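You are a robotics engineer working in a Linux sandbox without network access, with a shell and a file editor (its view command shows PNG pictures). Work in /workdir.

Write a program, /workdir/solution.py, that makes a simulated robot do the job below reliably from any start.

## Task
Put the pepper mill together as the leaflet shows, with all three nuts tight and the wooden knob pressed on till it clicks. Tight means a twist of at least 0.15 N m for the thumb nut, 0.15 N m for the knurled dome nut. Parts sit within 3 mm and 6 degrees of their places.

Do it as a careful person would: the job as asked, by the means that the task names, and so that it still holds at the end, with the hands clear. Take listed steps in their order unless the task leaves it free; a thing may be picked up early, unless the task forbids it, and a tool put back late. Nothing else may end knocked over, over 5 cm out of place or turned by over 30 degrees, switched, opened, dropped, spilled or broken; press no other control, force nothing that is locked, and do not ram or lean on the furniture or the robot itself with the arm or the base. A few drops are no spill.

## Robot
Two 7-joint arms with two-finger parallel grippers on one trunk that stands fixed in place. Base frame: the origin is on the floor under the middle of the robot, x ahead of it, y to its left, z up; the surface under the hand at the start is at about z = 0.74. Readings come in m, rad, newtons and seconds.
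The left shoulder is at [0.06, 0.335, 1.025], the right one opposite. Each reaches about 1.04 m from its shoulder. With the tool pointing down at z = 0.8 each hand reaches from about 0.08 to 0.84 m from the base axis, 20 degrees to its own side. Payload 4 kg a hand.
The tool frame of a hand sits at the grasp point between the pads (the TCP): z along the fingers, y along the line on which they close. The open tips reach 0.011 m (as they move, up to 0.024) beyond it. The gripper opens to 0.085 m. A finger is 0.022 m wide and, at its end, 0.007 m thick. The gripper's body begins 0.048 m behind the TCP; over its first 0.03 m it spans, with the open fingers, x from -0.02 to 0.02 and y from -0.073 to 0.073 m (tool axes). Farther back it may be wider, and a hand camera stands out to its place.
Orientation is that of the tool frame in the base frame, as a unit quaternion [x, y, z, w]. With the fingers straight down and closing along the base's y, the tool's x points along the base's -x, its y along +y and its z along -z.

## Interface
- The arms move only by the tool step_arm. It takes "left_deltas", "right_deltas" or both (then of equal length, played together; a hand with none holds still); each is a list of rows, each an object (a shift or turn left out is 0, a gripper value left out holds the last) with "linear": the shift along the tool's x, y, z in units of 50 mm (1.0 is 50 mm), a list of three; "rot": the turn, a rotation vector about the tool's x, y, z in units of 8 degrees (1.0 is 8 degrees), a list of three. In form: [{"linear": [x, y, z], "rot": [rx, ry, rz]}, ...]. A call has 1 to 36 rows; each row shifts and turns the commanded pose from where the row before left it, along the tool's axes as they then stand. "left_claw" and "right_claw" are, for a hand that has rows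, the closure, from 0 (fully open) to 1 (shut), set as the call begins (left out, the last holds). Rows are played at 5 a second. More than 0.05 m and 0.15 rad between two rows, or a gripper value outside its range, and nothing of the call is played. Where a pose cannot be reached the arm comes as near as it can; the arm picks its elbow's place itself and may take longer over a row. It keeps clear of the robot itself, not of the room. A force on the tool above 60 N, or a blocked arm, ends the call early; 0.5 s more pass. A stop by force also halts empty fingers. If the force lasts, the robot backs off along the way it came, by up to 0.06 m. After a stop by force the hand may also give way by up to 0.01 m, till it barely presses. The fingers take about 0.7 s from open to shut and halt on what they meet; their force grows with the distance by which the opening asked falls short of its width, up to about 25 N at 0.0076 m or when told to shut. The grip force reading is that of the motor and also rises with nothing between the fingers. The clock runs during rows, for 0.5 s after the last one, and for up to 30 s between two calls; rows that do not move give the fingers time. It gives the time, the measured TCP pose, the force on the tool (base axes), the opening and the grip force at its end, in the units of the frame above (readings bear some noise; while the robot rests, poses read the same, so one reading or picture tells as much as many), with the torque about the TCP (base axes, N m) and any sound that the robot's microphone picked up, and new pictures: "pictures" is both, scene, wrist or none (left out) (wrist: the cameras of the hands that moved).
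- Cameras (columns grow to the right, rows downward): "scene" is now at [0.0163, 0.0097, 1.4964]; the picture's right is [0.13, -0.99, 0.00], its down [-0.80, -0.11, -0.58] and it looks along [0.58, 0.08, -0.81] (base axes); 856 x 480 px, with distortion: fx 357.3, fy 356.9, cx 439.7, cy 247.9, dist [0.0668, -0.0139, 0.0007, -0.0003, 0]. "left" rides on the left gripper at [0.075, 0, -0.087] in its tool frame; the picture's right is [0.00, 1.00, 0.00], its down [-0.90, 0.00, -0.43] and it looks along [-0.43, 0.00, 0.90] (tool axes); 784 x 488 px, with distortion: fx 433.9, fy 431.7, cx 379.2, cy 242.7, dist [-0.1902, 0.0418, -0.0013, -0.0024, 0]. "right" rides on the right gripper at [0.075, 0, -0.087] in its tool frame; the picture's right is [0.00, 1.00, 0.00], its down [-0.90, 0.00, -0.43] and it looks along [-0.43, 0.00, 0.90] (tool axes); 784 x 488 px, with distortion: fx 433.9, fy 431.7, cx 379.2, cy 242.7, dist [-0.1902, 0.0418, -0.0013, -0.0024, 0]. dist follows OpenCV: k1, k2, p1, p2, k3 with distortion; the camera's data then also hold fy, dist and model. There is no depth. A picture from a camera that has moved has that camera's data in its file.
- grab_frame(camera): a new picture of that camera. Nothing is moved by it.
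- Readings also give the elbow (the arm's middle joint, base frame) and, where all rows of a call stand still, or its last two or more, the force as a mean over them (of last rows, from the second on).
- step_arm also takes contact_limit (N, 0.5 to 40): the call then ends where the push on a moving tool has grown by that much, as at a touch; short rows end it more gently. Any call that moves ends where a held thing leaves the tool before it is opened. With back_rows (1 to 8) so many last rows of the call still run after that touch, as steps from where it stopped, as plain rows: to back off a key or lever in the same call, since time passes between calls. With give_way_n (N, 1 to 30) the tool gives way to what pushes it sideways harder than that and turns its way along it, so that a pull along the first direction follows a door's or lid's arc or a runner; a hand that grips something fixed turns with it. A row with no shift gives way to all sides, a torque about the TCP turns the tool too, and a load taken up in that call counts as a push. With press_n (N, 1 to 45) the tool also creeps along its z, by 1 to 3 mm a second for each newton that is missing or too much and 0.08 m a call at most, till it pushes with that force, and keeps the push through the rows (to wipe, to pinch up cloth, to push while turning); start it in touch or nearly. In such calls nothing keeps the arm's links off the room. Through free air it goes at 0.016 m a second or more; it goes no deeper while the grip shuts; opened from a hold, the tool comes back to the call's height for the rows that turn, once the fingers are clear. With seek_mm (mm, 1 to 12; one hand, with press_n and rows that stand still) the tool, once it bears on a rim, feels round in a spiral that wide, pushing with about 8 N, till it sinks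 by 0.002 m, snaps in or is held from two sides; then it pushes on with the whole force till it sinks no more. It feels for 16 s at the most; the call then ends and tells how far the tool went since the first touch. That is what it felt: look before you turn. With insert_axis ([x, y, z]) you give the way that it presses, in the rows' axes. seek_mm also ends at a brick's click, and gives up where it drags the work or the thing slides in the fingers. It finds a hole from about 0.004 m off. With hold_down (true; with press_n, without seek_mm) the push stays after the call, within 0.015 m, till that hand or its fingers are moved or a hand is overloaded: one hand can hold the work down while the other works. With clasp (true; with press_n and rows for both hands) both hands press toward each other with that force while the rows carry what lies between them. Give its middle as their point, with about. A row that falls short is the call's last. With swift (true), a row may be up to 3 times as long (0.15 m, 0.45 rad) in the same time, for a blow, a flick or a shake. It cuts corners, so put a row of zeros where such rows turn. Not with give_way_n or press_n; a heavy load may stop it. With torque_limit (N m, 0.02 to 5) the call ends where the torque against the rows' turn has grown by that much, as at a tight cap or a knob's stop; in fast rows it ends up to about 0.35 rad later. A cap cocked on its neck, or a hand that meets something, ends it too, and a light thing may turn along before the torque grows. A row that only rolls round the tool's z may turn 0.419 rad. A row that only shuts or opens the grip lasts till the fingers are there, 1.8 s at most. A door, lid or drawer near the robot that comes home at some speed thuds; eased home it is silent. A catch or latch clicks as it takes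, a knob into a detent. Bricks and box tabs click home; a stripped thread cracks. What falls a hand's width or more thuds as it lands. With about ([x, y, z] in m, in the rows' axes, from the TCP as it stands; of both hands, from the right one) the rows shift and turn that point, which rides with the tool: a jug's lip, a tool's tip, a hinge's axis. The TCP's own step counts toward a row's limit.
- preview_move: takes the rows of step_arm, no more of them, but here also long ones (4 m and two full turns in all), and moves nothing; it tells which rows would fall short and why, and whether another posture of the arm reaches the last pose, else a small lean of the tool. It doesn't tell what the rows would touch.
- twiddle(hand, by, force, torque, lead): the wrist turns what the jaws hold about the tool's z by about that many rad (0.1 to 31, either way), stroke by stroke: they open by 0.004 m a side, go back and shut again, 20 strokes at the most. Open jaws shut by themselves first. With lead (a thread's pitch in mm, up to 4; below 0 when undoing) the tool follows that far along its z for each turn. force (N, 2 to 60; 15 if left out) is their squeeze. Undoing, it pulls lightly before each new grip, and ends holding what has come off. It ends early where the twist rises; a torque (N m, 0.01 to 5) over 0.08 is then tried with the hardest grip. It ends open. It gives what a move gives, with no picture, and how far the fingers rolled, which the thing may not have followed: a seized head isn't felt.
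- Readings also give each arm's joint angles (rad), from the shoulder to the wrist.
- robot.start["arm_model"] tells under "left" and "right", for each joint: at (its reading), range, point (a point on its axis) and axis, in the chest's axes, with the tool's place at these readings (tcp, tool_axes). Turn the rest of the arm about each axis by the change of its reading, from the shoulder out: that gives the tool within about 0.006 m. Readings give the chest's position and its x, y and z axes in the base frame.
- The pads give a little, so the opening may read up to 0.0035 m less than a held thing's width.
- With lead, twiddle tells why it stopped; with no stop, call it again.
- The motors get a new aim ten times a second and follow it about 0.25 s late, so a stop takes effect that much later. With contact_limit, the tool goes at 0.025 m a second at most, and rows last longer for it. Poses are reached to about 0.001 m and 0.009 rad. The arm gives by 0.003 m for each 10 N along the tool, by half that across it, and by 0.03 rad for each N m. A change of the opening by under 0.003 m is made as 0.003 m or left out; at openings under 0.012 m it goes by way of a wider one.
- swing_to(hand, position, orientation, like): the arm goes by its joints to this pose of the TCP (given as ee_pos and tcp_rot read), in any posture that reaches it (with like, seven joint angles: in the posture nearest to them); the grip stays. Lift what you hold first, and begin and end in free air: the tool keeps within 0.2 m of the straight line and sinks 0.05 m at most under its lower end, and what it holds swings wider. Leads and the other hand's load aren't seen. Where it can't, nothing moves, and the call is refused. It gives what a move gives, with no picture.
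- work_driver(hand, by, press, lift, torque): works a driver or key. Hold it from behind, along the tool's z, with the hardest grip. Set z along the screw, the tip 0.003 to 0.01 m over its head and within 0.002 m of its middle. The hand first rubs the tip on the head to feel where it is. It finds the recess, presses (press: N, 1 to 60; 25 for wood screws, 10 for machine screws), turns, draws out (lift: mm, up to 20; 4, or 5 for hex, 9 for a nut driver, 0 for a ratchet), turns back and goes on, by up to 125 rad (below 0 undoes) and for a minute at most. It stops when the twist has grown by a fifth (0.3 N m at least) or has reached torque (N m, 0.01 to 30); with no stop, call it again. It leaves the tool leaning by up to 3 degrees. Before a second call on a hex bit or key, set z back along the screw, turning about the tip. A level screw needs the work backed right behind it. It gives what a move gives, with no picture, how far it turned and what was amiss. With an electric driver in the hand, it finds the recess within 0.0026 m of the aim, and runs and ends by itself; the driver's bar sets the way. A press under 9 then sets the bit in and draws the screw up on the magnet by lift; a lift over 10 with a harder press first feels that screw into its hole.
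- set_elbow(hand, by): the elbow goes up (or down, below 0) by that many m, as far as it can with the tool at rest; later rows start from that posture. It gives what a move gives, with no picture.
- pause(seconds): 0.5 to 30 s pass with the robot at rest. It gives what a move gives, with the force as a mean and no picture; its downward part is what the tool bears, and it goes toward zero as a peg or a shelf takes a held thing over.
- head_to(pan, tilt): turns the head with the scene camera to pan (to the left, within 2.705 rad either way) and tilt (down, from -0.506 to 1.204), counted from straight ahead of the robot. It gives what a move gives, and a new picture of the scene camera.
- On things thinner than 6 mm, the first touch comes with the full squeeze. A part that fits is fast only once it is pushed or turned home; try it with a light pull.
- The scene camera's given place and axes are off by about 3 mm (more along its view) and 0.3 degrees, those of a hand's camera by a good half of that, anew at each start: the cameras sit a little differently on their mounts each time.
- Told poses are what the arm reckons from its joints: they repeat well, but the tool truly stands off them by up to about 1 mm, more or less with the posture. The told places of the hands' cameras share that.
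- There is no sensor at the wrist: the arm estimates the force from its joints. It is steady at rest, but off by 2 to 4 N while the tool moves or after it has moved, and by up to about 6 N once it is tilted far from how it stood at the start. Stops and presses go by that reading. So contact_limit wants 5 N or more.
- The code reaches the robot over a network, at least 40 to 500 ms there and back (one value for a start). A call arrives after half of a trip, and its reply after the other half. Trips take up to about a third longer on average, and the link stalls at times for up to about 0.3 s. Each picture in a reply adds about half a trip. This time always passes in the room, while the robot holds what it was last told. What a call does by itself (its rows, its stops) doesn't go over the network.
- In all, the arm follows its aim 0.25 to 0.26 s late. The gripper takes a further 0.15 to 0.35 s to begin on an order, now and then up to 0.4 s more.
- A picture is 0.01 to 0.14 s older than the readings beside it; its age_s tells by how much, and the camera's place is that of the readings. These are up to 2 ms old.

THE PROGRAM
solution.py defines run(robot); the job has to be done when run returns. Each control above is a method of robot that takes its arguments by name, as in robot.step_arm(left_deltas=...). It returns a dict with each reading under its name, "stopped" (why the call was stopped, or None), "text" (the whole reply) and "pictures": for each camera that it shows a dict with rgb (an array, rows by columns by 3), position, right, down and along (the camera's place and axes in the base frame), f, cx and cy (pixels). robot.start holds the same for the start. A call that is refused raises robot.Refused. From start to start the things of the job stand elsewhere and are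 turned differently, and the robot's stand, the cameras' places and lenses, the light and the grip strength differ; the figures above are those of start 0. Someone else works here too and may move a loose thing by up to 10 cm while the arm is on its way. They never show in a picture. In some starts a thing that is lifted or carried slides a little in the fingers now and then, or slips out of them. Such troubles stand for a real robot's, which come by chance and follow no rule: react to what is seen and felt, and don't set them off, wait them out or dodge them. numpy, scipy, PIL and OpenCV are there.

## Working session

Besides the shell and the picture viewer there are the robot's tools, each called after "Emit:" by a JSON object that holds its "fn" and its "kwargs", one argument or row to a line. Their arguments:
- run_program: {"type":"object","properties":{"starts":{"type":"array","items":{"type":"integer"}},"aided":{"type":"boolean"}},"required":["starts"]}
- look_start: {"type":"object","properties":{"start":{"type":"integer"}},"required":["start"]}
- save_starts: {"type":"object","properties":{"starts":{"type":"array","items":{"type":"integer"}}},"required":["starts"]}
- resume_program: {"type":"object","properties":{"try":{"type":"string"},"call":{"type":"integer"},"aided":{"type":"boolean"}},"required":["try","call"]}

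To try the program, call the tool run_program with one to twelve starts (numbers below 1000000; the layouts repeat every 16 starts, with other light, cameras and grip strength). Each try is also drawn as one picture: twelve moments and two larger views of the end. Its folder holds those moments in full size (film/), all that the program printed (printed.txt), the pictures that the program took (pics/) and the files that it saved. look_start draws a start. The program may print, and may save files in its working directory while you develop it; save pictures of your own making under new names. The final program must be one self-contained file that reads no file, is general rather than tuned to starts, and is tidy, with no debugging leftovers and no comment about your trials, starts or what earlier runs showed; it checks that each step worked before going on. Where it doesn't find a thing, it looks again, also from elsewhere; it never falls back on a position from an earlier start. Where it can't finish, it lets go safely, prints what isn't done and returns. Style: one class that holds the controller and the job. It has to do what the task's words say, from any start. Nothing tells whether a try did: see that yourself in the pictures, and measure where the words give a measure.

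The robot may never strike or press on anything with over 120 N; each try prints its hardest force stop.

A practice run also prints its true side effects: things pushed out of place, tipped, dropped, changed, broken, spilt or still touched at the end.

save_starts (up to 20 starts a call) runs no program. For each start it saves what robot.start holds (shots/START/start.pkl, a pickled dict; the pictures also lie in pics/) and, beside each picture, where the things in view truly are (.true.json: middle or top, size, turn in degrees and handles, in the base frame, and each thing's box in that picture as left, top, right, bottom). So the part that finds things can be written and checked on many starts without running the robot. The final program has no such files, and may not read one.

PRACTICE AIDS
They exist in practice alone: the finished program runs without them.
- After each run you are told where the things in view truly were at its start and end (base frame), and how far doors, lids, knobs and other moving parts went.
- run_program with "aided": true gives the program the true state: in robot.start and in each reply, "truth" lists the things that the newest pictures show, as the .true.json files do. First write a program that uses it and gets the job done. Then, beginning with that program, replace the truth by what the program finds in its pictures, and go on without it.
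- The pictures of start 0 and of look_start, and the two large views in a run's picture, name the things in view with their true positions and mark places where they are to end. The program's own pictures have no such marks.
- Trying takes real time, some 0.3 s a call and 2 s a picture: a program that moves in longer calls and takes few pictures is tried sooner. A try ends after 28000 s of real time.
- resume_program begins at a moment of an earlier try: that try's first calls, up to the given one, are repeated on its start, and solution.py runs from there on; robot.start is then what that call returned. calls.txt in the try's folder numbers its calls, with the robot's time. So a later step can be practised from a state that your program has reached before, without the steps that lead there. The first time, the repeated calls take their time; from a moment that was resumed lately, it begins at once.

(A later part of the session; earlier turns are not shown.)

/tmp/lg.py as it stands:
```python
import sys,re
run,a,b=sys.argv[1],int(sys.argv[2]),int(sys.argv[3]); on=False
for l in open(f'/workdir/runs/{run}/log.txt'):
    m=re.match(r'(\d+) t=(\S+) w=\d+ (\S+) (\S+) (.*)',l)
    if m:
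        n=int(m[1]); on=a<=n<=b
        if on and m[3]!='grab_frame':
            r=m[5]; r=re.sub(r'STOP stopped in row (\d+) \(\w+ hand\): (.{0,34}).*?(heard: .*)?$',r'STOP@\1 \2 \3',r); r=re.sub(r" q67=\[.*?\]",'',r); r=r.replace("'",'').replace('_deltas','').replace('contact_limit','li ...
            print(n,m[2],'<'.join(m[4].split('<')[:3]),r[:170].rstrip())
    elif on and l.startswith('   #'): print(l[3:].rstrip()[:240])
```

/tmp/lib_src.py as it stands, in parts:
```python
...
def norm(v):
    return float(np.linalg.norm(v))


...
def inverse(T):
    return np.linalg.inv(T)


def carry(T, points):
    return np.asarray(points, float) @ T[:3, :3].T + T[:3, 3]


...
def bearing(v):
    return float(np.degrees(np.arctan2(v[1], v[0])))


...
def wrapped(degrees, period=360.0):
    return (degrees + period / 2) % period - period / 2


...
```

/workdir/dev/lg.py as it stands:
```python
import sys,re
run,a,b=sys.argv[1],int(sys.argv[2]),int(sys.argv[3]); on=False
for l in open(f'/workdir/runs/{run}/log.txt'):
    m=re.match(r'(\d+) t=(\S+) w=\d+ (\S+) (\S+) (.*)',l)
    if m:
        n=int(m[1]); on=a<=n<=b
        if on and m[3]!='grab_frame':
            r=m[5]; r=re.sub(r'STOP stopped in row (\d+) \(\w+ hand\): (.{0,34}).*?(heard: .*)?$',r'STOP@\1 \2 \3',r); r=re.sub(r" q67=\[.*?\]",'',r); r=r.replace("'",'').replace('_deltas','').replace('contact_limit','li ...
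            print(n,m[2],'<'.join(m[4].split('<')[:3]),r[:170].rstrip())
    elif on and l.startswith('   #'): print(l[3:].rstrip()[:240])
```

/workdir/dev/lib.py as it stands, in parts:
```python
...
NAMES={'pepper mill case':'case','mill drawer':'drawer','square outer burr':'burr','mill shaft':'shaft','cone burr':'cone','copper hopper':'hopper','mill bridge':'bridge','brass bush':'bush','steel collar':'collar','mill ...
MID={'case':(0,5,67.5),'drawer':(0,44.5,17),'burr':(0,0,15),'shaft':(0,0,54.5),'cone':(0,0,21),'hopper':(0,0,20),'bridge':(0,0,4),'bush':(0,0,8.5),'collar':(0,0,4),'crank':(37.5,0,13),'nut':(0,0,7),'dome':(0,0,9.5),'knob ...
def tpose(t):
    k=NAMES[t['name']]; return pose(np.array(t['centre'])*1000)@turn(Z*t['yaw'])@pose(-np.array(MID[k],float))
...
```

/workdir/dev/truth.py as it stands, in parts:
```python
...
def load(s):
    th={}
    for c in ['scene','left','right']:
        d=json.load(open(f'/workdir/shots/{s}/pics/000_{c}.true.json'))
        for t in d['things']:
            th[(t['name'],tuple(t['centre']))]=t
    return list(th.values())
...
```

```bash
cd /workdir; python3 dev/lg.py 014_start6 336 351 | cut -c1-420; grep -h twiddle runs/014_start{6,7,11,15}/log.txt | cut -d' ' -f1,4- | sed 's/tighten<assemble<persist<build//; s/{.*}//; s/q67=\[[^]]*\]//' | cut -c1-260 | head -24
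```

```text
# gauge left thumb nut case 0.68 d[ 0.1 -0.2  0.2] 0.0 | left thumb nut 0.78 [-49.5   0.  128.9] lean[0.4 0.6] y-0.1
338 659.2 steer<tighten<assemble {right: 4, lim: 8} r:[650.7, -25.6, 908.1] F[-0.4, 0.3, -0.2] g38.0/0.0
339 660.3 steer<tighten<assemble {right: 2, lim: 8} r:[651.4, -25.0, 901.8] F[0.3, 1.6, 0.0] g38.0/0.0
340 661.4 steer<tighten<assemble {right: 2, lim: 8} r:[650.4, -25.4, 897.0] F[0.2, 1.0, -0.3] g38.0/0.1
341 733.4 tighten<assemble<persist {hand: right, by: 31, force: 15, torque: 0.25, lead: 1.0} r:[651.0, -26.8, 893.1] F[0.6, 0.4, -0.7] g35.1/0.0  fingers rolled: 16.406 strokes: 6
342 806.5 tighten<assemble<persist {hand: right, by: 31, force: 15, torque: 0.25, lead: 1.0} r:[650.7, -26.2, 889.5] F[1.0, 0.4, -0.4] g35.1/0.1  fingers rolled: 15.708 strokes: 6
343 807.4 tighten<assemble<persist {right: 1} r:[650.5, -26.3, 892.2] F[1.3, 0.5, -0.9] g35.1/0.1
344 846.8 tighten<assemble<persist {hand: right, by: 31, force: 15, torque: 0.25, lead: 1.0} r:[651.1, -26.4, 890.4] F[0.3, 1.6, 0.2] g35.7/0.0 STOP the twist at the wrist rose to the torque asked for fing
345 847.6 tighten<assemble<persist {right: 1} r:[651.1, -26.4, 890.4] F[0.2, 1.2, 0.1] g35.7/0.1
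346 867.7 tighten<assemble<persist {hand: right, by: 31, force: 15, torque: 0.25, lead: 1.0} r:[651.5, -26.3, 890.7] F[-0.1, 1.4, -0.5] g36.0/0.1 STOP the twist at the wrist rose to the torque asked for fi
347 869.1 set_fingers<let_go<tighten {right: 1, right_claw: 0.551} r:[651.5, -26.3, 890.7] F[0.2, 1.1, -0.5] g39.1/0.0
348 870.3 let_go<tighten<assemble {right: 3} r:[651.2, -26.4, 918.0] F[0.0, 0.4, -1.3] g39.1/0.1
# gauge left thumb nut case 0.26 d[ 1.5 -0.1 -0.2] -0.2 | left thumb nut 0.81 [-49.5   0.2 122.8] lean[ 0.1 -0.9] y-0.0
# TROUBLE left thumb nut the case is no longer where it was
# CHECKPOINT trouble 350 cpu 195
351 873.6 notice_loss<recover<persist {seconds: 1}
341 twiddle   r:[651.0, -26.8, 893.1] F[0.6, 0.4, -0.7] g35.1/0.0   fingers rolled: 16.406 strokes: 6
342 twiddle   r:[650.7, -26.2, 889.5] F[1.0, 0.4, -0.4] g35.1/0.1   fingers rolled: 15.708 strokes: 6
344 twiddle   r:[651.1, -26.4, 890.4] F[0.3, 1.6, 0.2] g35.7/0.0  STOP the twist at the wrist rose to the torque asked for fingers rolled: 5.76 strokes: 4 stopped: the twist at the wrist rose to the torque asked for
346 twiddle   r:[651.5, -26.3, 890.7] F[-0.1, 1.4, -0.5] g36.0/0.1  STOP the twist at the wrist rose to the torque asked for fingers rolled: 0.017 strokes: 2 stopped: the twist at the wrist rose to the torque asked for
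392 twiddle   r:[651.1, -25.8, 891.3] F[-1.0, 1.2, -0.2] g36.5/0.1  STOP the twist at the wrist rose to the torque asked for fingers rolled: 0.035 strokes: 2 stopped: the twist at the wrist rose to the torque asked for
433 twiddle   r:[627.3, -124.0, 892.1] F[-0.1, -0.1, -0.2] g35.1/0.0   fingers rolled: 16.581 strokes: 6
434 twiddle   r:[627.6, -122.8, 888.2] F[0.2, 0.8, -0.1] g34.8/0.1   fingers rolled: 15.708 strokes: 6
436 twiddle   r:[626.1, -123.7, 889.2] F[0.0, 0.2, 0.1] g35.1/0.0  STOP the twist at the wrist rose to the torque asked for fingers rolled: 6.021 strokes: 4 stopped: the twist at the wrist rose to the torque asked for
438 twiddle   r:[626.2, -123.6, 891.3] F[0.8, 0.5, 0.0] g35.1/0.0  STOP the twist at the wrist rose to the torque asked for fingers rolled: 0.017 strokes: 2 stopped: the twist at the wrist rose to the torque asked for
286 twiddle   l:[552.2, 57.3, 893.7] F[0.6, -1.0, -1.2] g37.5/0.0   fingers rolled: 17.977 strokes: 6
287 twiddle   l:[552.3, 58.3, 891.4] F[1.0, 1.0, 1.3] g35.6/0.1   fingers rolled: 16.057 strokes: 6
288 twiddle   l:[552.3, 57.5, 890.5] F[3.0, 0.1, 1.0] g35.6/0.0  STOP the twist at the wrist rose to the torque asked for fingers rolled: 4.503 strokes: 4 stopped: the twist at the wrist rose to the torque asked for
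289 twiddle   l:[552.2, 57.4, 890.5] F[2.4, -1.3, -0.2] g35.6/0.1  STOP the twist at the wrist rose to the torque asked for fingers rolled: 0.035 strokes: 2 stopped: the twist at the wrist rose to the torque asked for
332 twiddle   r:[606.0, -28.1, 893.9] F[0.2, 0.3, -1.5] g37.5/0.0   fingers rolled: 14.137 strokes: 6
333 twiddle   r:[606.0, -28.6, 891.1] F[1.0, 0.8, -1.0] g35.6/0.0   fingers rolled: 15.708 strokes: 6
334 twiddle   r:[605.8, -28.5, 889.7] F[0.7, 2.2, -2.4] g36.1/0.0  STOP the twist at the wrist rose to the torque asked for fingers rolled: 8.203 strokes: 5 stopped: the twist at the wrist rose to the torque asked for
336 twiddle   r:[605.7, -28.2, 890.5] F[0.2, 0.9, -1.0] g36.4/0.1  STOP the twist at the wrist rose to the torque asked for fingers rolled: 0.035 strokes: 2 stopped: the twist at the wrist rose to the torque asked for
890 twiddle   l:[578.8, 15.3, 920.5] F[2.6, 1.2, -1.6] g38.1/0.0   fingers rolled: 17.802 strokes: 6
891 twiddle   l:[578.2, 15.5, 917.8] F[1.3, 0.6, -1.3] g38.1/0.1   fingers rolled: 12.741 strokes: 5
892 twiddle   l:[579.0, 15.3, 917.2] F[0.9, -1.8, -0.6] g37.5/0.0  STOP the twist at the wrist rose to the torque asked for fingers rolled: 9.163 strokes: 5 stopped: the twist at the wrist rose to the torque asked for
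893 twiddle   l:[580.0, 15.8, 917.1] F[1.5, -0.8, -1.0] g36.1/0.0  STOP the twist at the wrist rose to the torque asked for fingers rolled: 0.297 strokes: 2 stopped: the twist at the wrist rose to the torque asked for
384 twiddle   l:[622.4, 9.2, 895.5] F[0.7, 1.3, -0.1] g37.3/0.1   fingers rolled: 17.104 strokes: 6
385 twiddle   l:[622.1, 9.9, 892.9] F[-0.1, -0.3, -0.4] g35.2/0.0   fingers rolled: 16.057 strokes: 6
386 twiddle   l:[622.1, 9.5, 892.1] F[0.1, 0.5, -0.8] g35.2/0.0  STOP the twist at the wrist rose to the torque asked for fingers rolled: 5.411 strokes: 5 stopped: the twist at the wrist rose to the torque asked for
```

```bash
cd /workdir; grep -h twiddle runs/014_start5/log.txt runs/014_start6/log.txt | sed 's/tighten<assemble<persist<build//; s/{.*}//; s/STOP the twist at the wrist rose to the torque asked for//; s/stopped: the twist at the wrist rose to the torque asked for/TQ/' | cut -c1-200 | head -14; cat > dev/cs.py <<'E'
"""cs.py run [a b]: true case pose whenever it changed, and named parts in the case frame"""
from lib import *
d='/workdir/runs/'+sys.argv[1]; a,b=(int(sys.argv[2]),int(sys.argv[3])) if len(sys.argv)>3 else (0,9999); kinds=sys.argv[4:]
last=None; C=None; lastp={}
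for f in sorted(glob.glob(d+'/v[0-9]*.pkl'),key=lambda f:int(f.split('/v')[-1][:-5])):
    n=int(f.split('/v')[-1][:-5])
    if not a<=n<=b: continue
    tr=pickle.load(open(f,'rb'))['truth'] or []
    for t in tr:
        if NAMES.get(t['name'])=='case':
            C=tpose(t)
            if last is None or norm((C-last)[:3,3])>2.5 or abs(wrapped(bearing(C[:3,0])-bearing(last[:3,0])))>2.5: print(n,'case',C[:3,3],round(bearing(C[:3,0]))); last=C
    for t in tr:
        k=NAMES.get(t['name'])
        if k in kinds and C is not None:
            p=carry(inverse(C),np.array(t['centre'])*1000)-np.array([0,0,MID[k][2]]); y=wrapped(t['yaw']-bearing(C[:3,0]))
            if norm(p[:2])<90 and (k not in lastp or norm(p-lastp[k][0])>1.2 or abs(y-lastp[k][1])>2): print(n,'  ',k,p,round(y),np.array(t['size'])*1000); lastp[k]=(p,y)
E
for s in 5 6 7 11 15; do echo S$s; dev/py cs.py 014_start$s; done
```

```text
313 t=812.3 w=1805 twiddle   l:[594.1, 72.7, 895.9] F[-1.1, 1.3, -1.3] g37.2/0.1 q67=[1.297, 2.789]  fingers rolled: 17.802 strokes: 6
314 t=872.5 w=1894 twiddle   l:[594.8, 72.9, 894.7] F[-1.1, -0.2, -1.5] g36.4/0.1 q67=[1.302, 2.789]  fingers rolled: 12.566 strokes: 5
315 t=932.6 w=2033 twiddle   l:[594.6, 73.7, 893.6] F[-1.5, 1.0, -0.8] g35.1/0.0 q67=[1.208, 1.131]  fingers rolled: 8.535 strokes: 6 TQ
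316 t=944.4 w=2062 twiddle   l:[594.6, 73.6, 893.8] F[-1.2, 0.5, -0.7] g35.1/0.1 q67=[1.21, 1.189]  fingers rolled: 0.035 strokes: 2 TQ
394 t=1211.0 w=2594 twiddle   r:[599.0, -26.8, 894.6] F[-0.6, 1.1, 0.8] g35.1/0.0 q67=[1.292, -2.824]  fingers rolled: 13.614 strokes: 5
395 t=1283.3 w=2734 twiddle   r:[598.1, -26.6, 893.1] F[-2.4, -0.6, 0.8] g35.1/0.0 q67=[1.293, -2.827]  fingers rolled: 15.708 strokes: 6
396 t=1339.5 w=2842 twiddle   r:[598.1, -26.9, 892.5] F[-0.4, -0.8, 0.8] g35.6/0.1 q67=[1.267, -2.178]  fingers rolled: 8.657 strokes: 5 TQ
397 t=1378.3 w=2926 twiddle   r:[600.4, -26.1, 893.4] F[0.0, 0.1, 0.3] g36.4/0.1 q67=[1.246, 0.012]  fingers rolled: 3.857 strokes: 4 TQ
398 t=1390.1 w=2948 twiddle   r:[600.1, -25.4, 893.7] F[0.6, -1.1, -1.2] g35.1/0.1 q67=[1.25, -0.016]  fingers rolled: 0.017 strokes: 2 TQ
452 t=1565.0 w=3165 twiddle   r:[617.4, -91.7, 894.0] F[-0.8, 1.1, 0.0] g0.0/28.2 q67=[1.23, -0.874] STOP the jaws are shut, and hold nothing fingers rolled: 0.0 strokes: 0 stopped: the jaws are shut,
468 t=1601.5 w=3209 twiddle   r:[612.3, -87.9, 896.8] F[0.0, 1.3, 2.9] g0.0/29.6 q67=[1.222, -0.89] STOP the jaws are shut, and hold nothing fingers rolled: 0.0 strokes: 0 stopped: the jaws are shut, 
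484 t=1638.4 w=3251 twiddle   r:[616.5, -92.8, 890.5] F[0.3, -0.2, 1.7] g0.0/29.8 q67=[1.211, -0.883] STOP the jaws are shut, and hold nothing fingers rolled: 0.0 strokes: 0 stopped: the jaws are shut
341 t=733.4 w=1732 twiddle   r:[651.0, -26.8, 893.1] F[0.6, 0.4, -0.7] g35.1/0.0 q67=[1.447, -2.742]  fingers rolled: 16.406 strokes: 6
342 t=806.5 w=1862 twiddle   r:[650.7, -26.2, 889.5] F[1.0, 0.4, -0.4] g35.1/0.1 q67=[1.44, -2.731]  fingers rolled: 15.708 strokes: 6
S5
0 case [582.08  21.13 739.5 ] -80
59 case [587.05  21.3  739.5 ] -82
64 case [591.03  22.48 739.5 ] -84
69 case [597.01  21.65 739.5 ] -86
401 case [580.41 -68.35 739.5 ] 62
S6
0 case [584.01 -67.26 739.5 ] -87
42 case [592.   -67.09 739.5 ] -89
47 case [599.   -68.09 739.5 ] -89
52 case [607.   -67.91 739.5 ] -91
57 case [615.   -68.91 739.5 ] -91
62 case [620.01 -69.74 739.5 ] -93
77 case [624.01 -70.65 739.5 ] -94
82 case [627.03 -70.48 739.5 ] -96
87 case [633.05 -72.3  739.5 ] -98
92 case [638.04 -73.39 739.5 ] -97
97 case [645.05 -74.3  739.5 ] -98
349 case [639.15 -74.79 739.5 ] -104
S7
0 case [578.81  14.28 739.5 ] -57
S11
0 case [609.15 -39.79 739.5 ] -104
526 case [608.17 -43.71 739.5 ] -105
S15
0 case [578.01  67.26 739.5 ] -93
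42 case [583.    67.09 739.5 ] -91
47 case [588.    66.91 739.5 ] -89
57 case [595.01  66.65 739.5 ] -86
62 case [600.03  67.48 739.5 ] -84
92 case [601.02  70.56 739.5 ] -85
```

```bash
cd /workdir; cat src/e_plan.py
```

```text
# ---------------------------------------------------------------- room to move

CORNER, TILE = np.array([100.0, -750.0]), 2.0
MARGINS, MARGIN_COSTS = (1, 2, 4, 7, 12), (50.0, 2.5, 0.8, 0.3, 0.1)


def tiles(points):
    index = np.round((points[..., :2] - CORNER) / TILE).astype(int)
    return np.clip(index[..., 0], 0, 559), np.clip(index[..., 1], 0, 799)


def terrain(points):
    """Height maps of the table with these points on it, grown sideways by each of the margins (in tiles)."""
    heights = np.full((560, 800), TABLE, np.float32)
    np.maximum.at(heights, tiles(points), points[:, 2])
    maps = []
    for ring in range(1, MARGINS[-1] + 1):
        heights = cv2.dilate(heights, cv2.getStructuringElement(cv2.MORPH_RECT if ring % 3 == 1 else cv2.MORPH_CROSS,
                                                                (3, 3)))
        if ring in MARGINS:
            maps.append(heights)
    return np.stack(maps, -1)


def intrusion(ground, body, poses):
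    """For each pose and margin, how far the body's points lack their headroom."""
    poses = np.asarray(poses)
    points = body[:, :3] @ poses[:, :3, :3].transpose(0, 2, 1) + poses[:, None, :3, 3]
    return (ground[tiles(points)] - (points[..., 2] - body[:, 3])[..., None]).max(1)


def crowding(ground, body, poses):
    """A cost for each pose: small where the body comes near things, and large where it would touch them."""
    return np.clip(intrusion(ground, body, poses) / (0.5, 3, 3, 3, 3), 0, 1) @ MARGIN_COSTS


def arched(heights, runs):
    """The lowest profile over these heights that has one crest, and no slope steeper than two in one."""
    sloped = (heights - 2 * abs(runs[:, None] - runs)).max(1)
    return np.minimum(np.maximum.accumulate(sloped), np.maximum.accumulate(sloped[::-1])[::-1])


def hidden(screens, points, eye):
    """The share of the points that the (shape, pose) screens hide from the eye."""
    return np.any([blocked(s, carry(inverse(T), points), carry(inverse(T), eye)) for s, T in screens], 0).mean()


# ---------------------------------------------------------------- grips

def pinch(width, low, high, pitch, *frames):
    """A way to hold a part: its width between the pads, the ends of the line of touch, the greatest pitch
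    of the tool, and frames whose y is the way the fingers close and whose z is the line of touch."""
    return SimpleNamespace(width=width, low=low, high=high, pitch=pitch, frames=frames or [np.eye(4)])


PINCHES = {
    "drawer": [pinch(6.8, 19, 34, 15, shift(-24, 3.2), shift(24, 3.2))],
    "burr": [pinch(39.8, 17, 30, 180)],
    "shaft": [pinch(9.9, 64, 86, 135), pinch(9.9, 25, 50, 105)],
    "cone": [pinch(17.6, 27, 42, 180)],
    "hopper": [pinch(4.6, 2, 18, 30, shift(0, -34.6, 23) @ turn(X * 20.5)),
               pinch(63.5, 3, 12.5, 105, shift(z=12.5) @ turn(X * 180))],
    "bridge": [pinch(23.9, 0, 7.8, 45)],
    "nut": [pinch(24.2, 4, 13.7, 180)],
    "bush": [pinch(22.8, 8.2, 16.6, 180)],
    "collar": [pinch(33.8, 0, 7.6, 60)],
    "crank": [pinch(22.0, 0, 7.8, 45, shift(4))],
    "dome": [pinch(24.6, 1, 12, 180)],
    "knob": [pinch(30.0, 20, 30, 180)],
}
SPARE = 14.0
REVERSIBLE = ("burr", "bridge", "collar")

# The tilts at which a part may be set down, in order of choice, where it is not only upright.
PUT_DOWN = {"nut": (0, 90), "bush": (0, 90), "dome": (0, 90), "knob": (0, 77), "cone": (0, 96), "shaft": (90,),
            "hopper": (0, 75)}


def finger_places(way):
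    """Poses of the finger tips on a line of touch, each with a cost."""
    touch = np.outer(np.linspace(way.low, way.high, 20), Z)
    for pitch in range(-way.pitch, way.pitch + 1, 15):
        R = pointing_down(0, pitch)
        offsets = [(across, 0, 0) for across in (0, -5, 5, -9, 9) if abs(across) <= abs(pitch) / 3]
        offsets += [(0, 0, deeper) for deeper in (3, 6) if abs(abs(pitch) - 90) < 20]
        for offset, height in product(offsets, np.arange(way.low - 4, way.high + 4.1, 1.5)):
            tips = placed(R, height * Z + carry(R, offset))
            x, _, z = carry(inverse(tips), touch).T
            covered = ((abs(x) < 9) & (z < -1.5) & (z > -34)).mean()
            length = covered * (way.high - way.low)
            if length > 2.4 and z.min() > -30:
                cost = 1.6 * (1 - covered) + 3 * (length < 3.5) + abs(z.max() + 3) / 30
                yield cost + abs(pitch) / 60 + abs(offset[0]) / 30, tips


@lru_cache(maxsize=None)
def grips(kind):
    """Each grip's cost and pinch, and the tool's pose in the part's frame before and after the pads square it."""
    yaws = (0, 180) if kind in ("drawer", "crank", "hopper") else (0,)
    rolls = (0, -5, 5, -10, 10) if kind in ("drawer", "crank", "bridge") else (0,)
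    found = []
    for rank, way in enumerate(PINCHES[kind]):
        for (cost, tips), F, yaw, roll in product(finger_places(way), way.frames, yaws, rolls):
            G, back = F @ turn(Z * yaw) @ tips, shift(z=-tip_reach(way.width))
            found.append(SimpleNamespace(cost=cost + abs(roll) / 8 + 4 * rank, pinch=way,
                                         T=G @ turn(X * roll) @ back, squared=G @ back))
    return sorted(found, key=lambda grip: grip.cost)


def fingers(width):
    """The gripper's points as it stands open round a part, its tips as far out as when shut on it."""
    return gripper_points(width + SPARE) + (0, 0, tip_reach(width) - tip_reach(width + SPARE), 0)


def squeezed(way, T):
    """A part's pose in the tool's frame once the pads have centred and squared it."""
    F = T @ way.frames[0]
    touch = carry(F, carry(inverse(F), Z * (tip_reach(way.width) - 6)) * (1, 0, 1))
    return pose(touch * (1, 0, 1)) @ swing(F[:3, 1], Y * np.sign(F[1, 1])) @ pose(-touch) @ T


def spun(kind, T):
    """The poses that differ from T by a turn that leaves the part as it is."""
    return np.array([T @ turn(Z * a) for a in range(0, 360, {**PERIOD, "shaft": 90, "dome": 45}.get(kind, 15))])


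def flipped(kind, T):
    return T @ about(pose(SHAPES[kind].middle), turn(X * 180))


def resting(kind, T, floor):
    """T, raised or lowered until the part touches the floor."""
    return moved(T, Z * (floor - carry(T, SHAPES[kind].skin[:, 0])[:, 2].min()))


def way_out(T):
    """The steepest direction in which the fingers slide off what lies between them."""
    return unit(Z - T[2, 1] * T[:3, 1])


# ---------------------------------------------------------------- the leaflet's steps

def stage(kind, seat, *ledges, deep=None):
    """A part's seat in the case's frame, the heights at which it may catch on its way down,
    and the height that it has to get below before it is let go."""
    return SimpleNamespace(kind=kind, seat=seat, ledges=ledges, deep=deep or seat[2, 3] + 3.0)


SHAFT_TIP, SQUARE_TOP, SQUARE_FOOT, PIN_TOP = 158.8, 147.4, 139.5, 165.8
BURR_TOP, BEARING_TOP, BRIDGE_TOP = 88.0, 64.0, 123.0
ON_SHAFT = (SHAFT_TIP, SQUARE_TOP, SQUARE_FOOT)
STEPS = {
    "drawer": stage("drawer", shift(0, -56.5, 8)),
    "outer burr": stage("burr", shift(z=58), DECK),
    "shaft": stage("shaft", shift(z=50), BEARING_TOP),
    "cone burr": stage("cone", shift(z=BEARING_TOP), *ON_SHAFT, BURR_TOP),
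    "hopper": stage("hopper", shift(z=DECK), BURR_TOP),
    "bridge": stage("bridge", shift(z=SHOULDER), SHAFT_TIP, POST_TOP),
    "left thumb nut": stage("nut", shift(-POST_X, 0, BRIDGE_TOP), POST_TOP, deep=POST_TOP - 2.3),
    "right thumb nut": stage("nut", shift(POST_X, 0, BRIDGE_TOP), POST_TOP, deep=POST_TOP - 2.3),
    "bush": stage("bush", shift(z=SHOULDER), *ON_SHAFT, BRIDGE_TOP),
    "collar": stage("collar", shift(z=131.8), *ON_SHAFT),
    "crank": stage("crank", shift(z=139.8), SHAFT_TIP, SQUARE_TOP),
    "dome nut": stage("dome", shift(z=147.8), SHAFT_TIP, deep=SHAFT_TIP - 2.3),
    "knob": stage("knob", shift(CRANK_ARM, 0, 147.8), PIN_TOP, deep=PIN_TOP - 5),
}
DRAWER_OUT, DRAWER_HALF_IN = shift(0, -176, 10.2), shift(0, -108, 10.2)
MOVING = ("shaft", "crank", "knob")

# Where to try again, as x, y and yaw, when a part catches on a ledge.
PROBES = [(0, 0, 0)] * 2 + [(*radius * heading(a)[:2], 0) for radius, first in ((0.9, 0), (1.8, 30))
                            for a in first + np.array([0, 180, 60, 240, 120, 300])]
TWISTS = [(0, 0, side * a) for a in range(4, 46, 4) for side in (1, -1)]

# Where the drawer's way in is checked, as y, and where to try again, as x and z, when it catches.
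DRAWER_STOPS = (-160, -144, -126, -108)
DRAWER_PROBES = [(0, 0), (0, -1.5), (-2, -0.5), (2, -0.5), (0, 1.5)]


@lru_cache(maxsize=None)
def mill_shape(names):
    """The case with these parts at their seats; those that sit loosely only hide things."""
    pieces = [SHAPES["case"]]
    for name in names:
        s = posed(SHAPES[STEPS[name].kind], STEPS[name].seat)
        firm = STEPS[name].kind in ("burr", "bridge", "nut")
        pieces.append(s if firm else shape(skin=[s.skin], bands=[s.bands], hulls=[s.hulls]))
    return joined(*pieces)


def in_bearing(shaft):
    """The shaft's pose with its foot in the bearing and its tip where it was."""
    foot = STEPS["shaft"].seat[:3, 3]
    return pose(foot) @ swing(Z, carry(shaft, 100 * Z) - foot) @ turn(Z * bearing(shaft[:3, 0]))


def in_lane(case, points, margin):
    """Which points lie in the drawer's way into the case."""
    x, y, _ = carry(inverse(case), points).T
    return (abs(x) < 51 + margin) & (y < 0) & (y > DRAWER_OUT[1, 3] - 20 - margin)
```

```bash
cd /workdir; python3 dev/lg.py 014_start5 324 334 | grep -v "travel\|steer" | cut -c1-200; python3 dev/lg.py 014_start15 500 513 | grep -v "steer" | cut -c1-200; echo; python3 dev/lg.py 014_start6 28 53 | cut -c1-170; cat dev/ht.py | head -20; cat dev/ct.py | head -5
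```

```text
# match nut 0.57 [716.8  -2.7 747.9] T1 y-150 | 0.52 [716.7  -2.7 747.8] T0 y0 | 0.23 [720.6  -2.5 757.6] T12 y169 |
# rival 0.41
# plan nut right 3.09 [715.3  -3.3 772.2] lean 15 yaw -150 grip [ 1.6  0.  31.1] goal [599.1 -29.6 894. ] lean 15 yaw -87
# sight nut [0.4 0.  0.2] 0.29 0.69 0.58
# sight nut [ 0.4  0.1 -1.4] 0.67 0.73
331 981.5 set_fingers<take<fetch {right: 1, right_claw: 1.0} r:[715.7, -2.7, 773.5] F[-0.2, 0.0, 1.4] g23.1/36.4
# gripped nut 23.10 [-7.3  0.  32.4] [-6.6  0.  30.5]
332 983.5 take<fetch<assemble {right: 5} r:[715.5, -2.6, 812.6] F[0.3, -0.3, -1.6] g23.1/36.7
# TROUBLE right thumb nut stopped in row 8 (right hand): the held thing left the tool; the commanded pose is now the measured one
# CHECKPOINT trouble 333 cpu 207
334 987.9 notice_loss<recover<persist {seconds: 1}
500 1428.9 travel<study<inspect {right: 16, right_claw: 0.0} r:[581.8, -75.8, 825.3] F[-0.8, -1.2, -0.4] g85.3/0.1
502 1434.2 travel<study<inspect {right: 21, right_claw: 0.0} r:[582.1, -63.3, 825.7] F[-0.9, -1.1, -0.7] g85.3/0.1
# match nut 0.27 [578.4 -70.2 746.8] T19 y-1 | 0.56 [579.7 -67.7 743.7] T0 y0 | 0.20 [583.5 -73.  749.8] T15 y106 |
# rival 0.35
# plan nut left 0.53 [579.7 -67.7 766.2] lean 0 yaw 45 grip [ 0.   0.  26.2] goal [606.   20.3 889.2] lean 0 yaw -100
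504 1442.8 travel<park<bring {right: 25} r:[349.3, -499.8, 1040.4] F[0.2, -0.1, 0.8] g85.3/0.1
505 1450.2 travel<bring<take {left: 33, left_claw: 0.551} l:[579.6, -68.0, 821.6] F[1.6, 2.4, 0.3] g38.3/0.0
# sight nut [ 0.3 -0.2 -3.1] 0.40 0.67 0.64
# sight nut [-0.2 -0.6  1.3] 0.73 0.73
510 1456.3 set_fingers<take<fetch {left: 1, left_claw: 1.0} l:[580.0, -68.7, 763.9] F[1.1, -2.0, 0.7] g22.7/28.5
# gripped nut 22.70 [-0.  -0.  25.9] [-0.   0.  26.2]
511 1458.0 take<fetch<assemble {left: 5} l:[579.9, -68.3, 804.1] F[0.5, -0.6, -1.4] g22.7/29.1
512 1460.5 travel<bring<fit {left: 31} l:[585.9, -48.0, 884.7] F[1.5, 0.0, -0.8] g0.0/21.0 STOP@10 the held thing left the tool; the  heard: thud stopped in row 10 (left hand): the held thing left t
# TROUBLE right thumb nut stopped in row 10 (left hand): the held thing left the tool; the commanded pose is now the measured one
# CHECKPOINT trouble 512 cpu 574
513 1462.2 notice_loss<recover<persist {seconds: 1}

28 77.5 steer<take<fetch {left: 3, lim: 8} l:[531.4, 424.6, 782.4] F[-0.4, 0.0, 0.5] g20.3/0.1
# sight drawer [-0.4 -0.4 -0.6] 0.69 0.70
30 79.4 set_fingers<take<fetch {left: 1, left_claw: 1.0} l:[531.6, 424.5, 782.9] F[-0.3, -0.1, 0.6] g6.7/38.3
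# gripped drawer 6.70 [-24.7  -3.2  42.3] [-24.   -3.2  41.6]
31 81.1 take<fetch<assemble {left: 5} l:[531.5, 424.2, 822.9] F[-1.2, -0.7, -2.6] g6.7/39.0
32 86.6 travel<bring<fit {left: 24} l:[409.5, -48.7, 821.9] F[-0.6, 1.0, -0.3] g6.7/38.2
# watch right [240  40  62] 0.23 [0.6 0.6]
33 90.8 travel<watch<fit {right: 16, right_claw: 0.0} r:[579.0, -145.6, 894.7] F[0.6, 1.5, -2.7] g85.3/0.1
# gauge drawer case 0.71 d[ 0.4  0.3 -0.4] 0.0 | HELD 0.60 [  -0.7 -170.8   41.3] lean[-0.6 -0.5] y-0.3 d[ 0.9  5.5 -0.6]
36 96.3 steer<slide<slide_in {left: 6, lim: 7} l:[403.4, -49.9, 793.2] F[-0.5, 0.9, -0.5] g6.7/38.9
# gauge drawer case 0.71 d[-0.2  0.5 -0.5] -0.1 | HELD 0.62 [   0.5 -183.    12.9] lean[-0.3 -0.4] y0.3 d[-0.  -0.8 -0.5]
39 99.4 steer<slide<slide_in {left: 1, lim: 7} l:[403.4, -50.0, 791.4] F[-1.1, 0.4, -2.1] g6.7/39.1
40 100.3 steer<slide<slide_in {left: 1, lim: 7} l:[404.3, -49.0, 790.1] F[-0.5, -1.1, -1.1] g6.7/39.0
41 102.5 steer<slide<slide_in {left: 8, lim: 7} l:[426.6, -49.0, 791.0] F[-2.0, 0.2, -3.0] g6.7/38.6
# gauge drawer case 0.71 d[ 0.9  7.7 -0.5] -1.4 | HELD 0.59 [   4.  -167.5   10.4] lean[-0.3 -0.2] y1.4 d[-0.4 -0.8  0.2]
44 105.7 steer<slide<slide_in {left: 3, lim: 7} l:[421.3, -46.1, 790.3] F[0.3, -0.9, -2.4] g6.7/39.1
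45 106.6 steer<slide<slide_in {left: 1, lim: 7} l:[422.6, -44.9, 788.8] F[-0.4, -1.2, -1.3] g6.7/39.1
46 108.0 steer<slide<slide_in {left: 4, lim: 7} l:[433.8, -44.9, 789.3] F[-3.1, -0.4, -0.9] g6.7/38.4
# gauge drawer case 0.75 d[ 0.5  7.4 -0.7] -0.7 | HELD 0.57 [   1.5 -168.3    8.5] lean[-0.2 -0.1] y0.5 d[-0.  -0.7  0.2]
49 111.2 steer<slide<slide_in {left: 3, lim: 7} l:[428.4, -41.4, 790.9] F[0.9, 0.7, -2.9] g6.7/38.9
50 112.0 steer<slide<slide_in {left: 1, lim: 7} l:[428.5, -41.5, 790.6] F[0.7, 0.7, -2.3] g6.7/38.6
51 113.7 steer<slide<slide_in {left: 5, lim: 7} l:[442.6, -41.6, 790.5] F[-2.9, 0.8, -2.0] g6.7/39.2
# gauge drawer case 0.72 d[ 0.9  8.1 -0.7] -1.1 | HELD 0.58 [   0.5 -167.5    9.6] lean[0.3 0.1] y1.2 d[ 0.2 -0.8  0.2]
"""ht.py run: true middle of the held part in the tool frame at each picture"""
from lib import *
import re
np.set_printoptions(precision=0)
for run in sys.argv[1:]:
  d='/workdir/runs/'+run; held=None; print(run); last=None
  for l in open(d+'/log.txt'):
    m=re.match(r'(\d+) t=(\S+) w=\d+ (\S+) (\S+) (.*)',l)
    if l.startswith('   # gripped'):
        held=l.split()[2]; f=glob.glob(f'{d}/v{pic:03d}?.pkl')[0]; a=pickle.load(open(f,'rb')); 
        c=[t for t in a['truth'] if NAMES.get(t['name'])==held]; T=toolT(a['st'],hand)
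        if c:
            t=min(c,key=lambda t:norm(np.array(t['centre'])*1000-T[:3,3])); print(f"\n {held} {hand} @{pic} {carry(inverse(T),np.array(t['centre'])*1000)}T{t['tilt']}",end=' ->'); last=None
    if not m: continue
    n=int(m[1])
    if 'take' in m[4] and 'set_fingers' in m[4]: hand='left' if 'left_claw' in l else 'right'
    if 'release' in m[4] or 'left the tool' in l:
        if held and 'left the tool' in l: print(' LOST',n,end='')
        held=None
    if m[3]=='grab_frame':
"""ct.py run [a b]: gauge results against truth"""
from lib import *
np.set_printoptions(precision=1)
d='/workdir/runs/'+sys.argv[1]; a,b=(int(sys.argv[2]),int(sys.argv[3])) if len(sys.argv)>2 else (0,9999)
for f in sorted(glob.glob(d+'/g[0-9]*.pkl')):
```

```bash
cd /workdir; dev/py ct.py 014_start6 35 64 | cut -c1-200; dev/py ct.py 014_start15 35 64 | cut -c1-200; dev/py ct.py 014_start5 55 76 | cut -c1-200; SIZE=520 COLS=2 dev/py gv.py 014_start6 38 48
```

```text
35 drawer: case err [-1.7 -1.   0.1] -0.4 | drawer true [  -4.2 -132.    57.5] err [3.5 5.8 0.4] yaw -1.0/-0.3 tilt 0
38 drawer: case err [-1.9 -0.5 -0. ] -0.5 | drawer true [  -3.4 -137.    28.5] err [ 3.6 -1.4  1.2] yaw 0.0/0.3 tilt 1
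43 drawer: case err [-1.1 -0.9 -0. ] 0.1 | drawer true [   0.8 -122.    26.5] err [ 2.1 -0.9  0.7] yaw 1.0/1.4 tilt 1
48 drawer: case err [-1.7 -0.5 -0.2] -0.7 | drawer true [  -3.2 -122.    24.5] err [ 4.4 -1.7  0.9] yaw 0.0/0.5 tilt 1
53 drawer: case err [-0.7 -0.4 -0.2] 0.2 | drawer true [  -1.8 -122.1   25.5] err [ 1.4 -1.   1.3] yaw 1.0/1.2 tilt 1
58 drawer: case err [-0.8 -0.9 -0.3] -0.1 | drawer true [   0.2 -123.    24.5] err [ 2.  -0.7  1.8] yaw 0.0/0.4 tilt 1
63 drawer: case err [-1.4 -1.1 -0.2] -0.3 | drawer true [   1.5 -120.1   28.5] err [ 3.2 -0.3  1.1] yaw 2.0/2.4 tilt 1
35 drawer: case err [ 0.2 -0.2  0.4] -0.3 | drawer true [   1.2 -132.1   58.5] err [-2.1 -0.4 -4.1] yaw 0.0/-0.1 tilt 0
38 drawer: case err [ 0.4 -0.4  0. ] -0.2 | drawer true [   1.1 -131.1   33.5] err [-1.6 -0.3 -0.6] yaw 0.0/-0.1 tilt 0
43 drawer: case err [ 0.6 -0.5 -0. ] 0.2 | drawer true [  -0.8 -120.    27.5] err [-3.6 -0.1 -0.2] yaw -3.0/-2.7 tilt 0
48 drawer: case err [ 0.7 -0.7 -0.1] 0.3 | drawer true [  -0.2 -120.    26.5] err [-3.7 -0.1 -0.9] yaw -2.0/-2.4 tilt 0
53 drawer: case err [ 0.4 -0.1 -0.4] 0.2 | drawer true [  -0.3 -118.1   27.5] err [-2.9 -0.2 -0.4] yaw -1.0/-0.9 tilt 0
58 drawer: case err [ 1.  -0.3 -0.4] 0.5 | drawer true [   0.3 -120.3   26.5] err [-3.8 -0.  -0.3] yaw -2.0/-2.4 tilt 0
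63 drawer: case err [ 1.2 -1.3 -0.5] 0.4 | drawer true [   0.9 -120.8   29.5] err [-3.8  0.6 -4.7] yaw -2.0/-2.0 tilt 1
55 drawer: case err [-1.  -1.6  0.9] -0.6 | drawer true [  -2.6 -130.6   31.5] err [ 2.6 -0.2 -2.4] yaw -1.0/0.1 tilt 0
60 drawer: case err [-1.9 -2.2  0.9] -0.5 | drawer true [  -0.6 -121.1   29.5] err [ 4.3  1.1 -1.5] yaw 2.0/2.3 tilt 0
65 drawer: case err [-1.1 -1.3  0.9] -0.2 | drawer true [   0.9 -120.8   27.5] err [ 2.8 -1.4 -1.7] yaw 2.0/2.0 tilt 1
70 drawer: case err [-2.1 -1.   0.8] -0.7 | drawer true [  -1.7 -120.2   28.5] err [ 4.3 -1.9 -2.1] yaw 2.0/2.4 tilt 1
75 drawer: case err [-2.3 -0.3  0.5] 0.3 | drawer true [  -0.2 -114.2   28.5] err [ 2.3 -1.1 -0.9] yaw 0.0/-0.5 tilt 0
```

View /tmp/a.png

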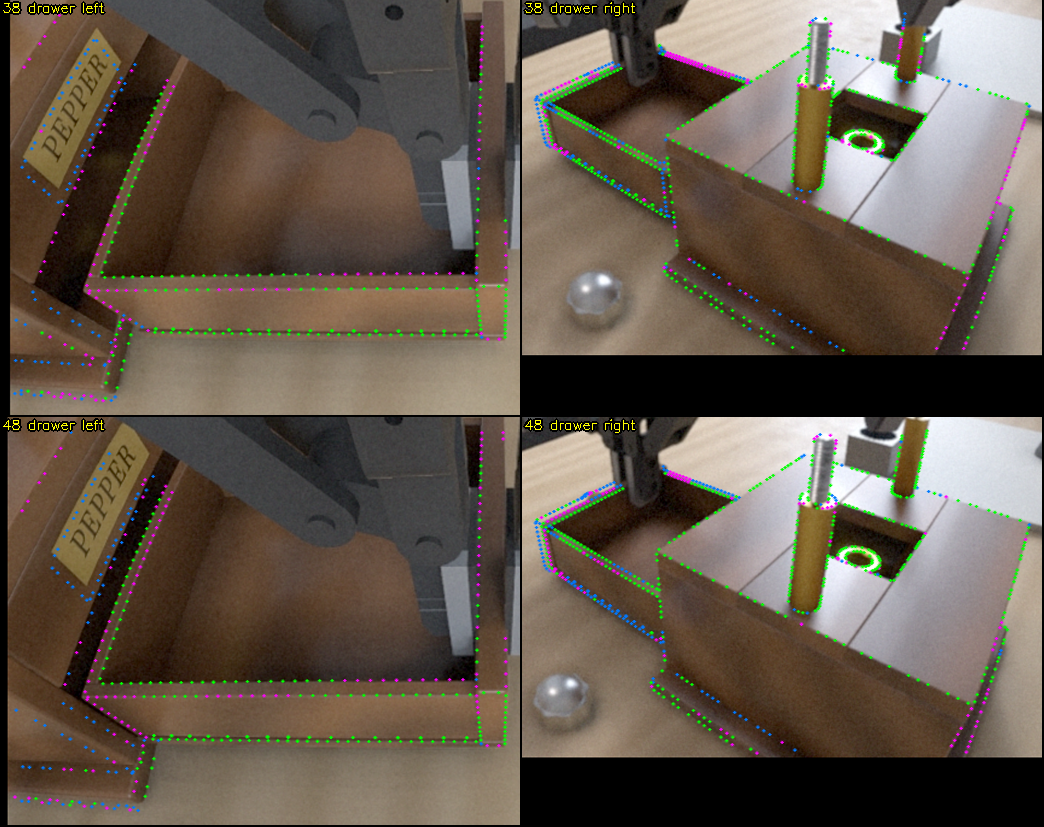

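```bash
cd /workdir; cat dev/seq.py; grep -h "# watch" runs/014_start*/log.txt | head -0; for s in 1 2 4 5 6 7 9 10 11 13 15; do echo -n "$s: "; grep -m1 "# watch" runs/014_start$s/log.txt | tr '\n' ' '; grep -m1 "plan drawer" runs/014_start$s/log.txt | sed 's/.*grip/grip/'; done
```

```text
"""seq.py run[:a-b] ... : replay the gauges of a run in sequence, against truth. env V=1 verbose, ONLY=kind"""
from gv import *
np.set_printoptions(precision=1)
if 'PATCH' in os.environ: exec(os.environ['PATCH'])
def truth_of(vs):
    return [t for v in vs for t in v.truth or [] if t['name'] in NAMES]
def replay(run,a=0,b=9999):
    R=Rec(run); d=R.d; last=lastw=None; rows=[]; mine={}
    for f in sorted(glob.glob(d+'/g[0-9]*.pkl')):
        n=int(f[-7:-4]); g=pickle.load(open(f,'rb'))
        if not a<=n<=b or 'ONLY' in os.environ and STEPS[g['name']].kind not in os.environ['ONLY'].split(','): continue
        vs=[R.view(m) for m in g['ns']]
        for v in vs: v.screens+=[(SHAPES[k],P) for k,P in g['screens']]
        tr=truth_of(vs); tc=[t for t in tr if NAMES[t['name']]=='case']
        if not tc or tc[0]['tilt']>1: continue
        things=[[s,*b[:2],b[2]] for s,b in zip(things_of(g),g['before'])]; tool=vs[0].tool; first=True
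        for t,o in zip(things[1:],g['names']):
            if o=='drawer': t[2:]=shift(y=50),'drawer'
        if g['held']:
            rec=inverse(tool)@things[-1][1]
            if last is not None and last[0]==g['name'] and norm((rec-last[1])[:3,3])<2.5 and n-last[3]<30:
                first=False; T=last[2]
            else: T=rec
            things[-1][1:]=held_thing(g['held'],tool,T,first)[1:]
        things[0][2]=shift(z=50)
        if g['held']=='drawer': vs[0].ignored=things[0][0]
        fresh=lastw is None or abs(lastw.told-vs[1].told).max()>0.5 or n-lastn>25
        if not fresh:
            vs[1].T=lastw.T@inverse(lastw.told)@vs[1].told; ch=levelled(lastc,TABLE)@inverse(things[0][1])
            for t in things[:1+len(g['names'])]: t[1]=ch@t[1]
        t0=time.time(); poses,sup=gauged(*vs,things,fresh); t0=time.time()-t0; lastw=vs[1]; lastn=n; lastc=poses[0]
        if g['held']: last=(g['name'],inverse(tool)@g['poses'][-1],inverse(tool)@poses[-1],n)
        else: last=None
        C=moved(tpose(tc[0]),0.5*Z); G=poses[0]; e=inverse(C)@G; out=[f"{run[9:]}/{n} {g['name']}:{'*'*bool(fresh)} case {sup[0]:.2f} {e[:3,3]}"]
        for k,T,u,held in zip([STEPS[o].kind for o in g['names']]+([g['held']] if g['held'] else []),poses[1:],sup[1:],[0]*len(g['names'])+[1]):
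            c=[t for t in tr if NAMES[t['name']]==k]
            if not c: continue
            m=carry(T,MID[k]); t=min(c,key=lambda t:norm(np.array(t['centre'])*1000-m)); tm=carry(inverse(placed(G,carry(C,(0,5,67.5)))@shift(0,-5,-67.5)),np.array(t['centre'])*1000); gm=carry(inverse(G),m)
            tm[2]=t['centre'][2]*1000-TABLE
            l=turn_vector(swing(Z,T[:3,2]))[:2]; tt=min(t['tilt'],180-t['tilt']); rows.append((k+'H'*held,*(gm-tm),norm(l)-tt,u))
            out.append(f"| {k+'H'*held} {u:.2f} err{gm-tm} tilt {norm(l):.1f}/{tt}")
        if os.environ.get('V')=='1' or os.environ.get('V')=='bad' and any(norm(r[1:4])>2.6 or abs(r[4])>2 for r in rows[-len(out)+1:]): print(*out,f'{t0:.1f}s',flush=True)
        if 'SHOW' in os.environ and str(n) in os.environ['SHOW'].split(','):
            for v in vs:
                box=None
                if 'ZOOM' in os.environ:
                    *c,r=map(float,os.environ['ZOOM'].split(',')); p=carry(poses[0],c); q=project(v,p); k=r*v.focal[0]/norm(p-v.T[:3,3]); box=(*(q-k),*(q+k))
                IMS.append(label(overlay(v,[(t[0],T) for t,T in zip(things,poses)],int(os.environ.get('SIZE',500)),box=box,dots='RAW' not in os.environ),f"{n} {g['name']} {v.hand}"))
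    return rows
if 'held_thing' not in globals():
    def held_thing(kind,tool,T,first):
        T=squeezed(PINCHES[kind][0],T); return (SHAPES[kind], tool @ T, inverse(T) @ shift(z=18), "taken" if first else "held")
IMS=[]
def job(arg):
    run,_,r=arg.partition(':'); return replay(run,*(map(int,r.split('-')) if r else ()))
if __name__=='__main__':
    if len(sys.argv)>2 and 'SHOW' not in os.environ:
        from multiprocessing import Pool
        cv2.setNumThreads(0)
        with Pool(2) as p: rows=sum(p.map(job,sys.argv[1:],1),[])
    else: rows=sum(map(job,sys.argv[1:]),[])
    if IMS: tile(IMS,int(os.environ.get('COLS',2)))
    for k in dict.fromkeys(r[0] for r in rows):
        x=np.array([r[1:] for r in rows if r[0]==k]); print(f"{k:8} n{len(x):3} mean{x[:,:4].mean(0)} rms{np.sqrt((x[:,:4]**2).mean(0))} max{abs(x[:,:4]).max(0)} sup {x[:,4].mean():.2f}/{x[:,4].min():.2f}")
1:    # watch right [330  50  48] 2.60 [0.4 0.4] grip [24.   3.2 41.6] goal [ 404.7 -121.8  791.8] lean 0 yaw 114
2:    # watch right [240  40  62] 0.31 [0.6 0.6] grip [-24.    3.2  41.6] goal [396.3  34.1 791.8] lean 0 yaw -85
4:    # watch right [240  40  62] 0.16 [0.6 0.6] grip [24.   3.2 41.6] goal [394.   38.4 791.8] lean 0 yaw -89
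5:    # watch right [330  40  48] 1.93 [0.5 0.5] grip [24.   3.2 41.6] goal [414.6 -30.6 791.8] lean 0 yaw 99
6:    # watch right [240  40  62] 0.23 [0.6 0.6] grip [-24.    3.2  41.6] goal [408.9 -49.  791.8] lean 0 yaw -87
7:    # watch right [330  10  72] 2.66 [0.4 0.4] grip [24.   3.2 41.6] goal [446.1 -99.7 791.8] lean 0 yaw 123
9:    # watch right [240  40  62] 0.15 [0.7 0.7] grip [-24.    3.2  41.6] goal [401.   52.7 791.8] lean 0 yaw -92
10:    # watch right [240  40  62] 0.29 [0.6 0.6] grip [24.   3.2 41.6] goal [404.8  92.1 791.8] lean 0 yaw -90
11:    # watch right [280  30  62] 0.63 [0.7 0.7] grip [-17.5   3.2  40.8] goal [446.4  20.7 791. ] lean 15 yaw 75
13:    # watch right [240  30  62] 0.22 [0.7 0.7] grip [-24.    3.2  41.6] goal [374.6  32.5 791.8] lean 0 yaw -104
15:    # watch right [240  40  62] 0.21 [0.7 0.7] grip [24.   3.2 41.6] goal [403.6  52.7 791.8] lean 0 yaw -93
```

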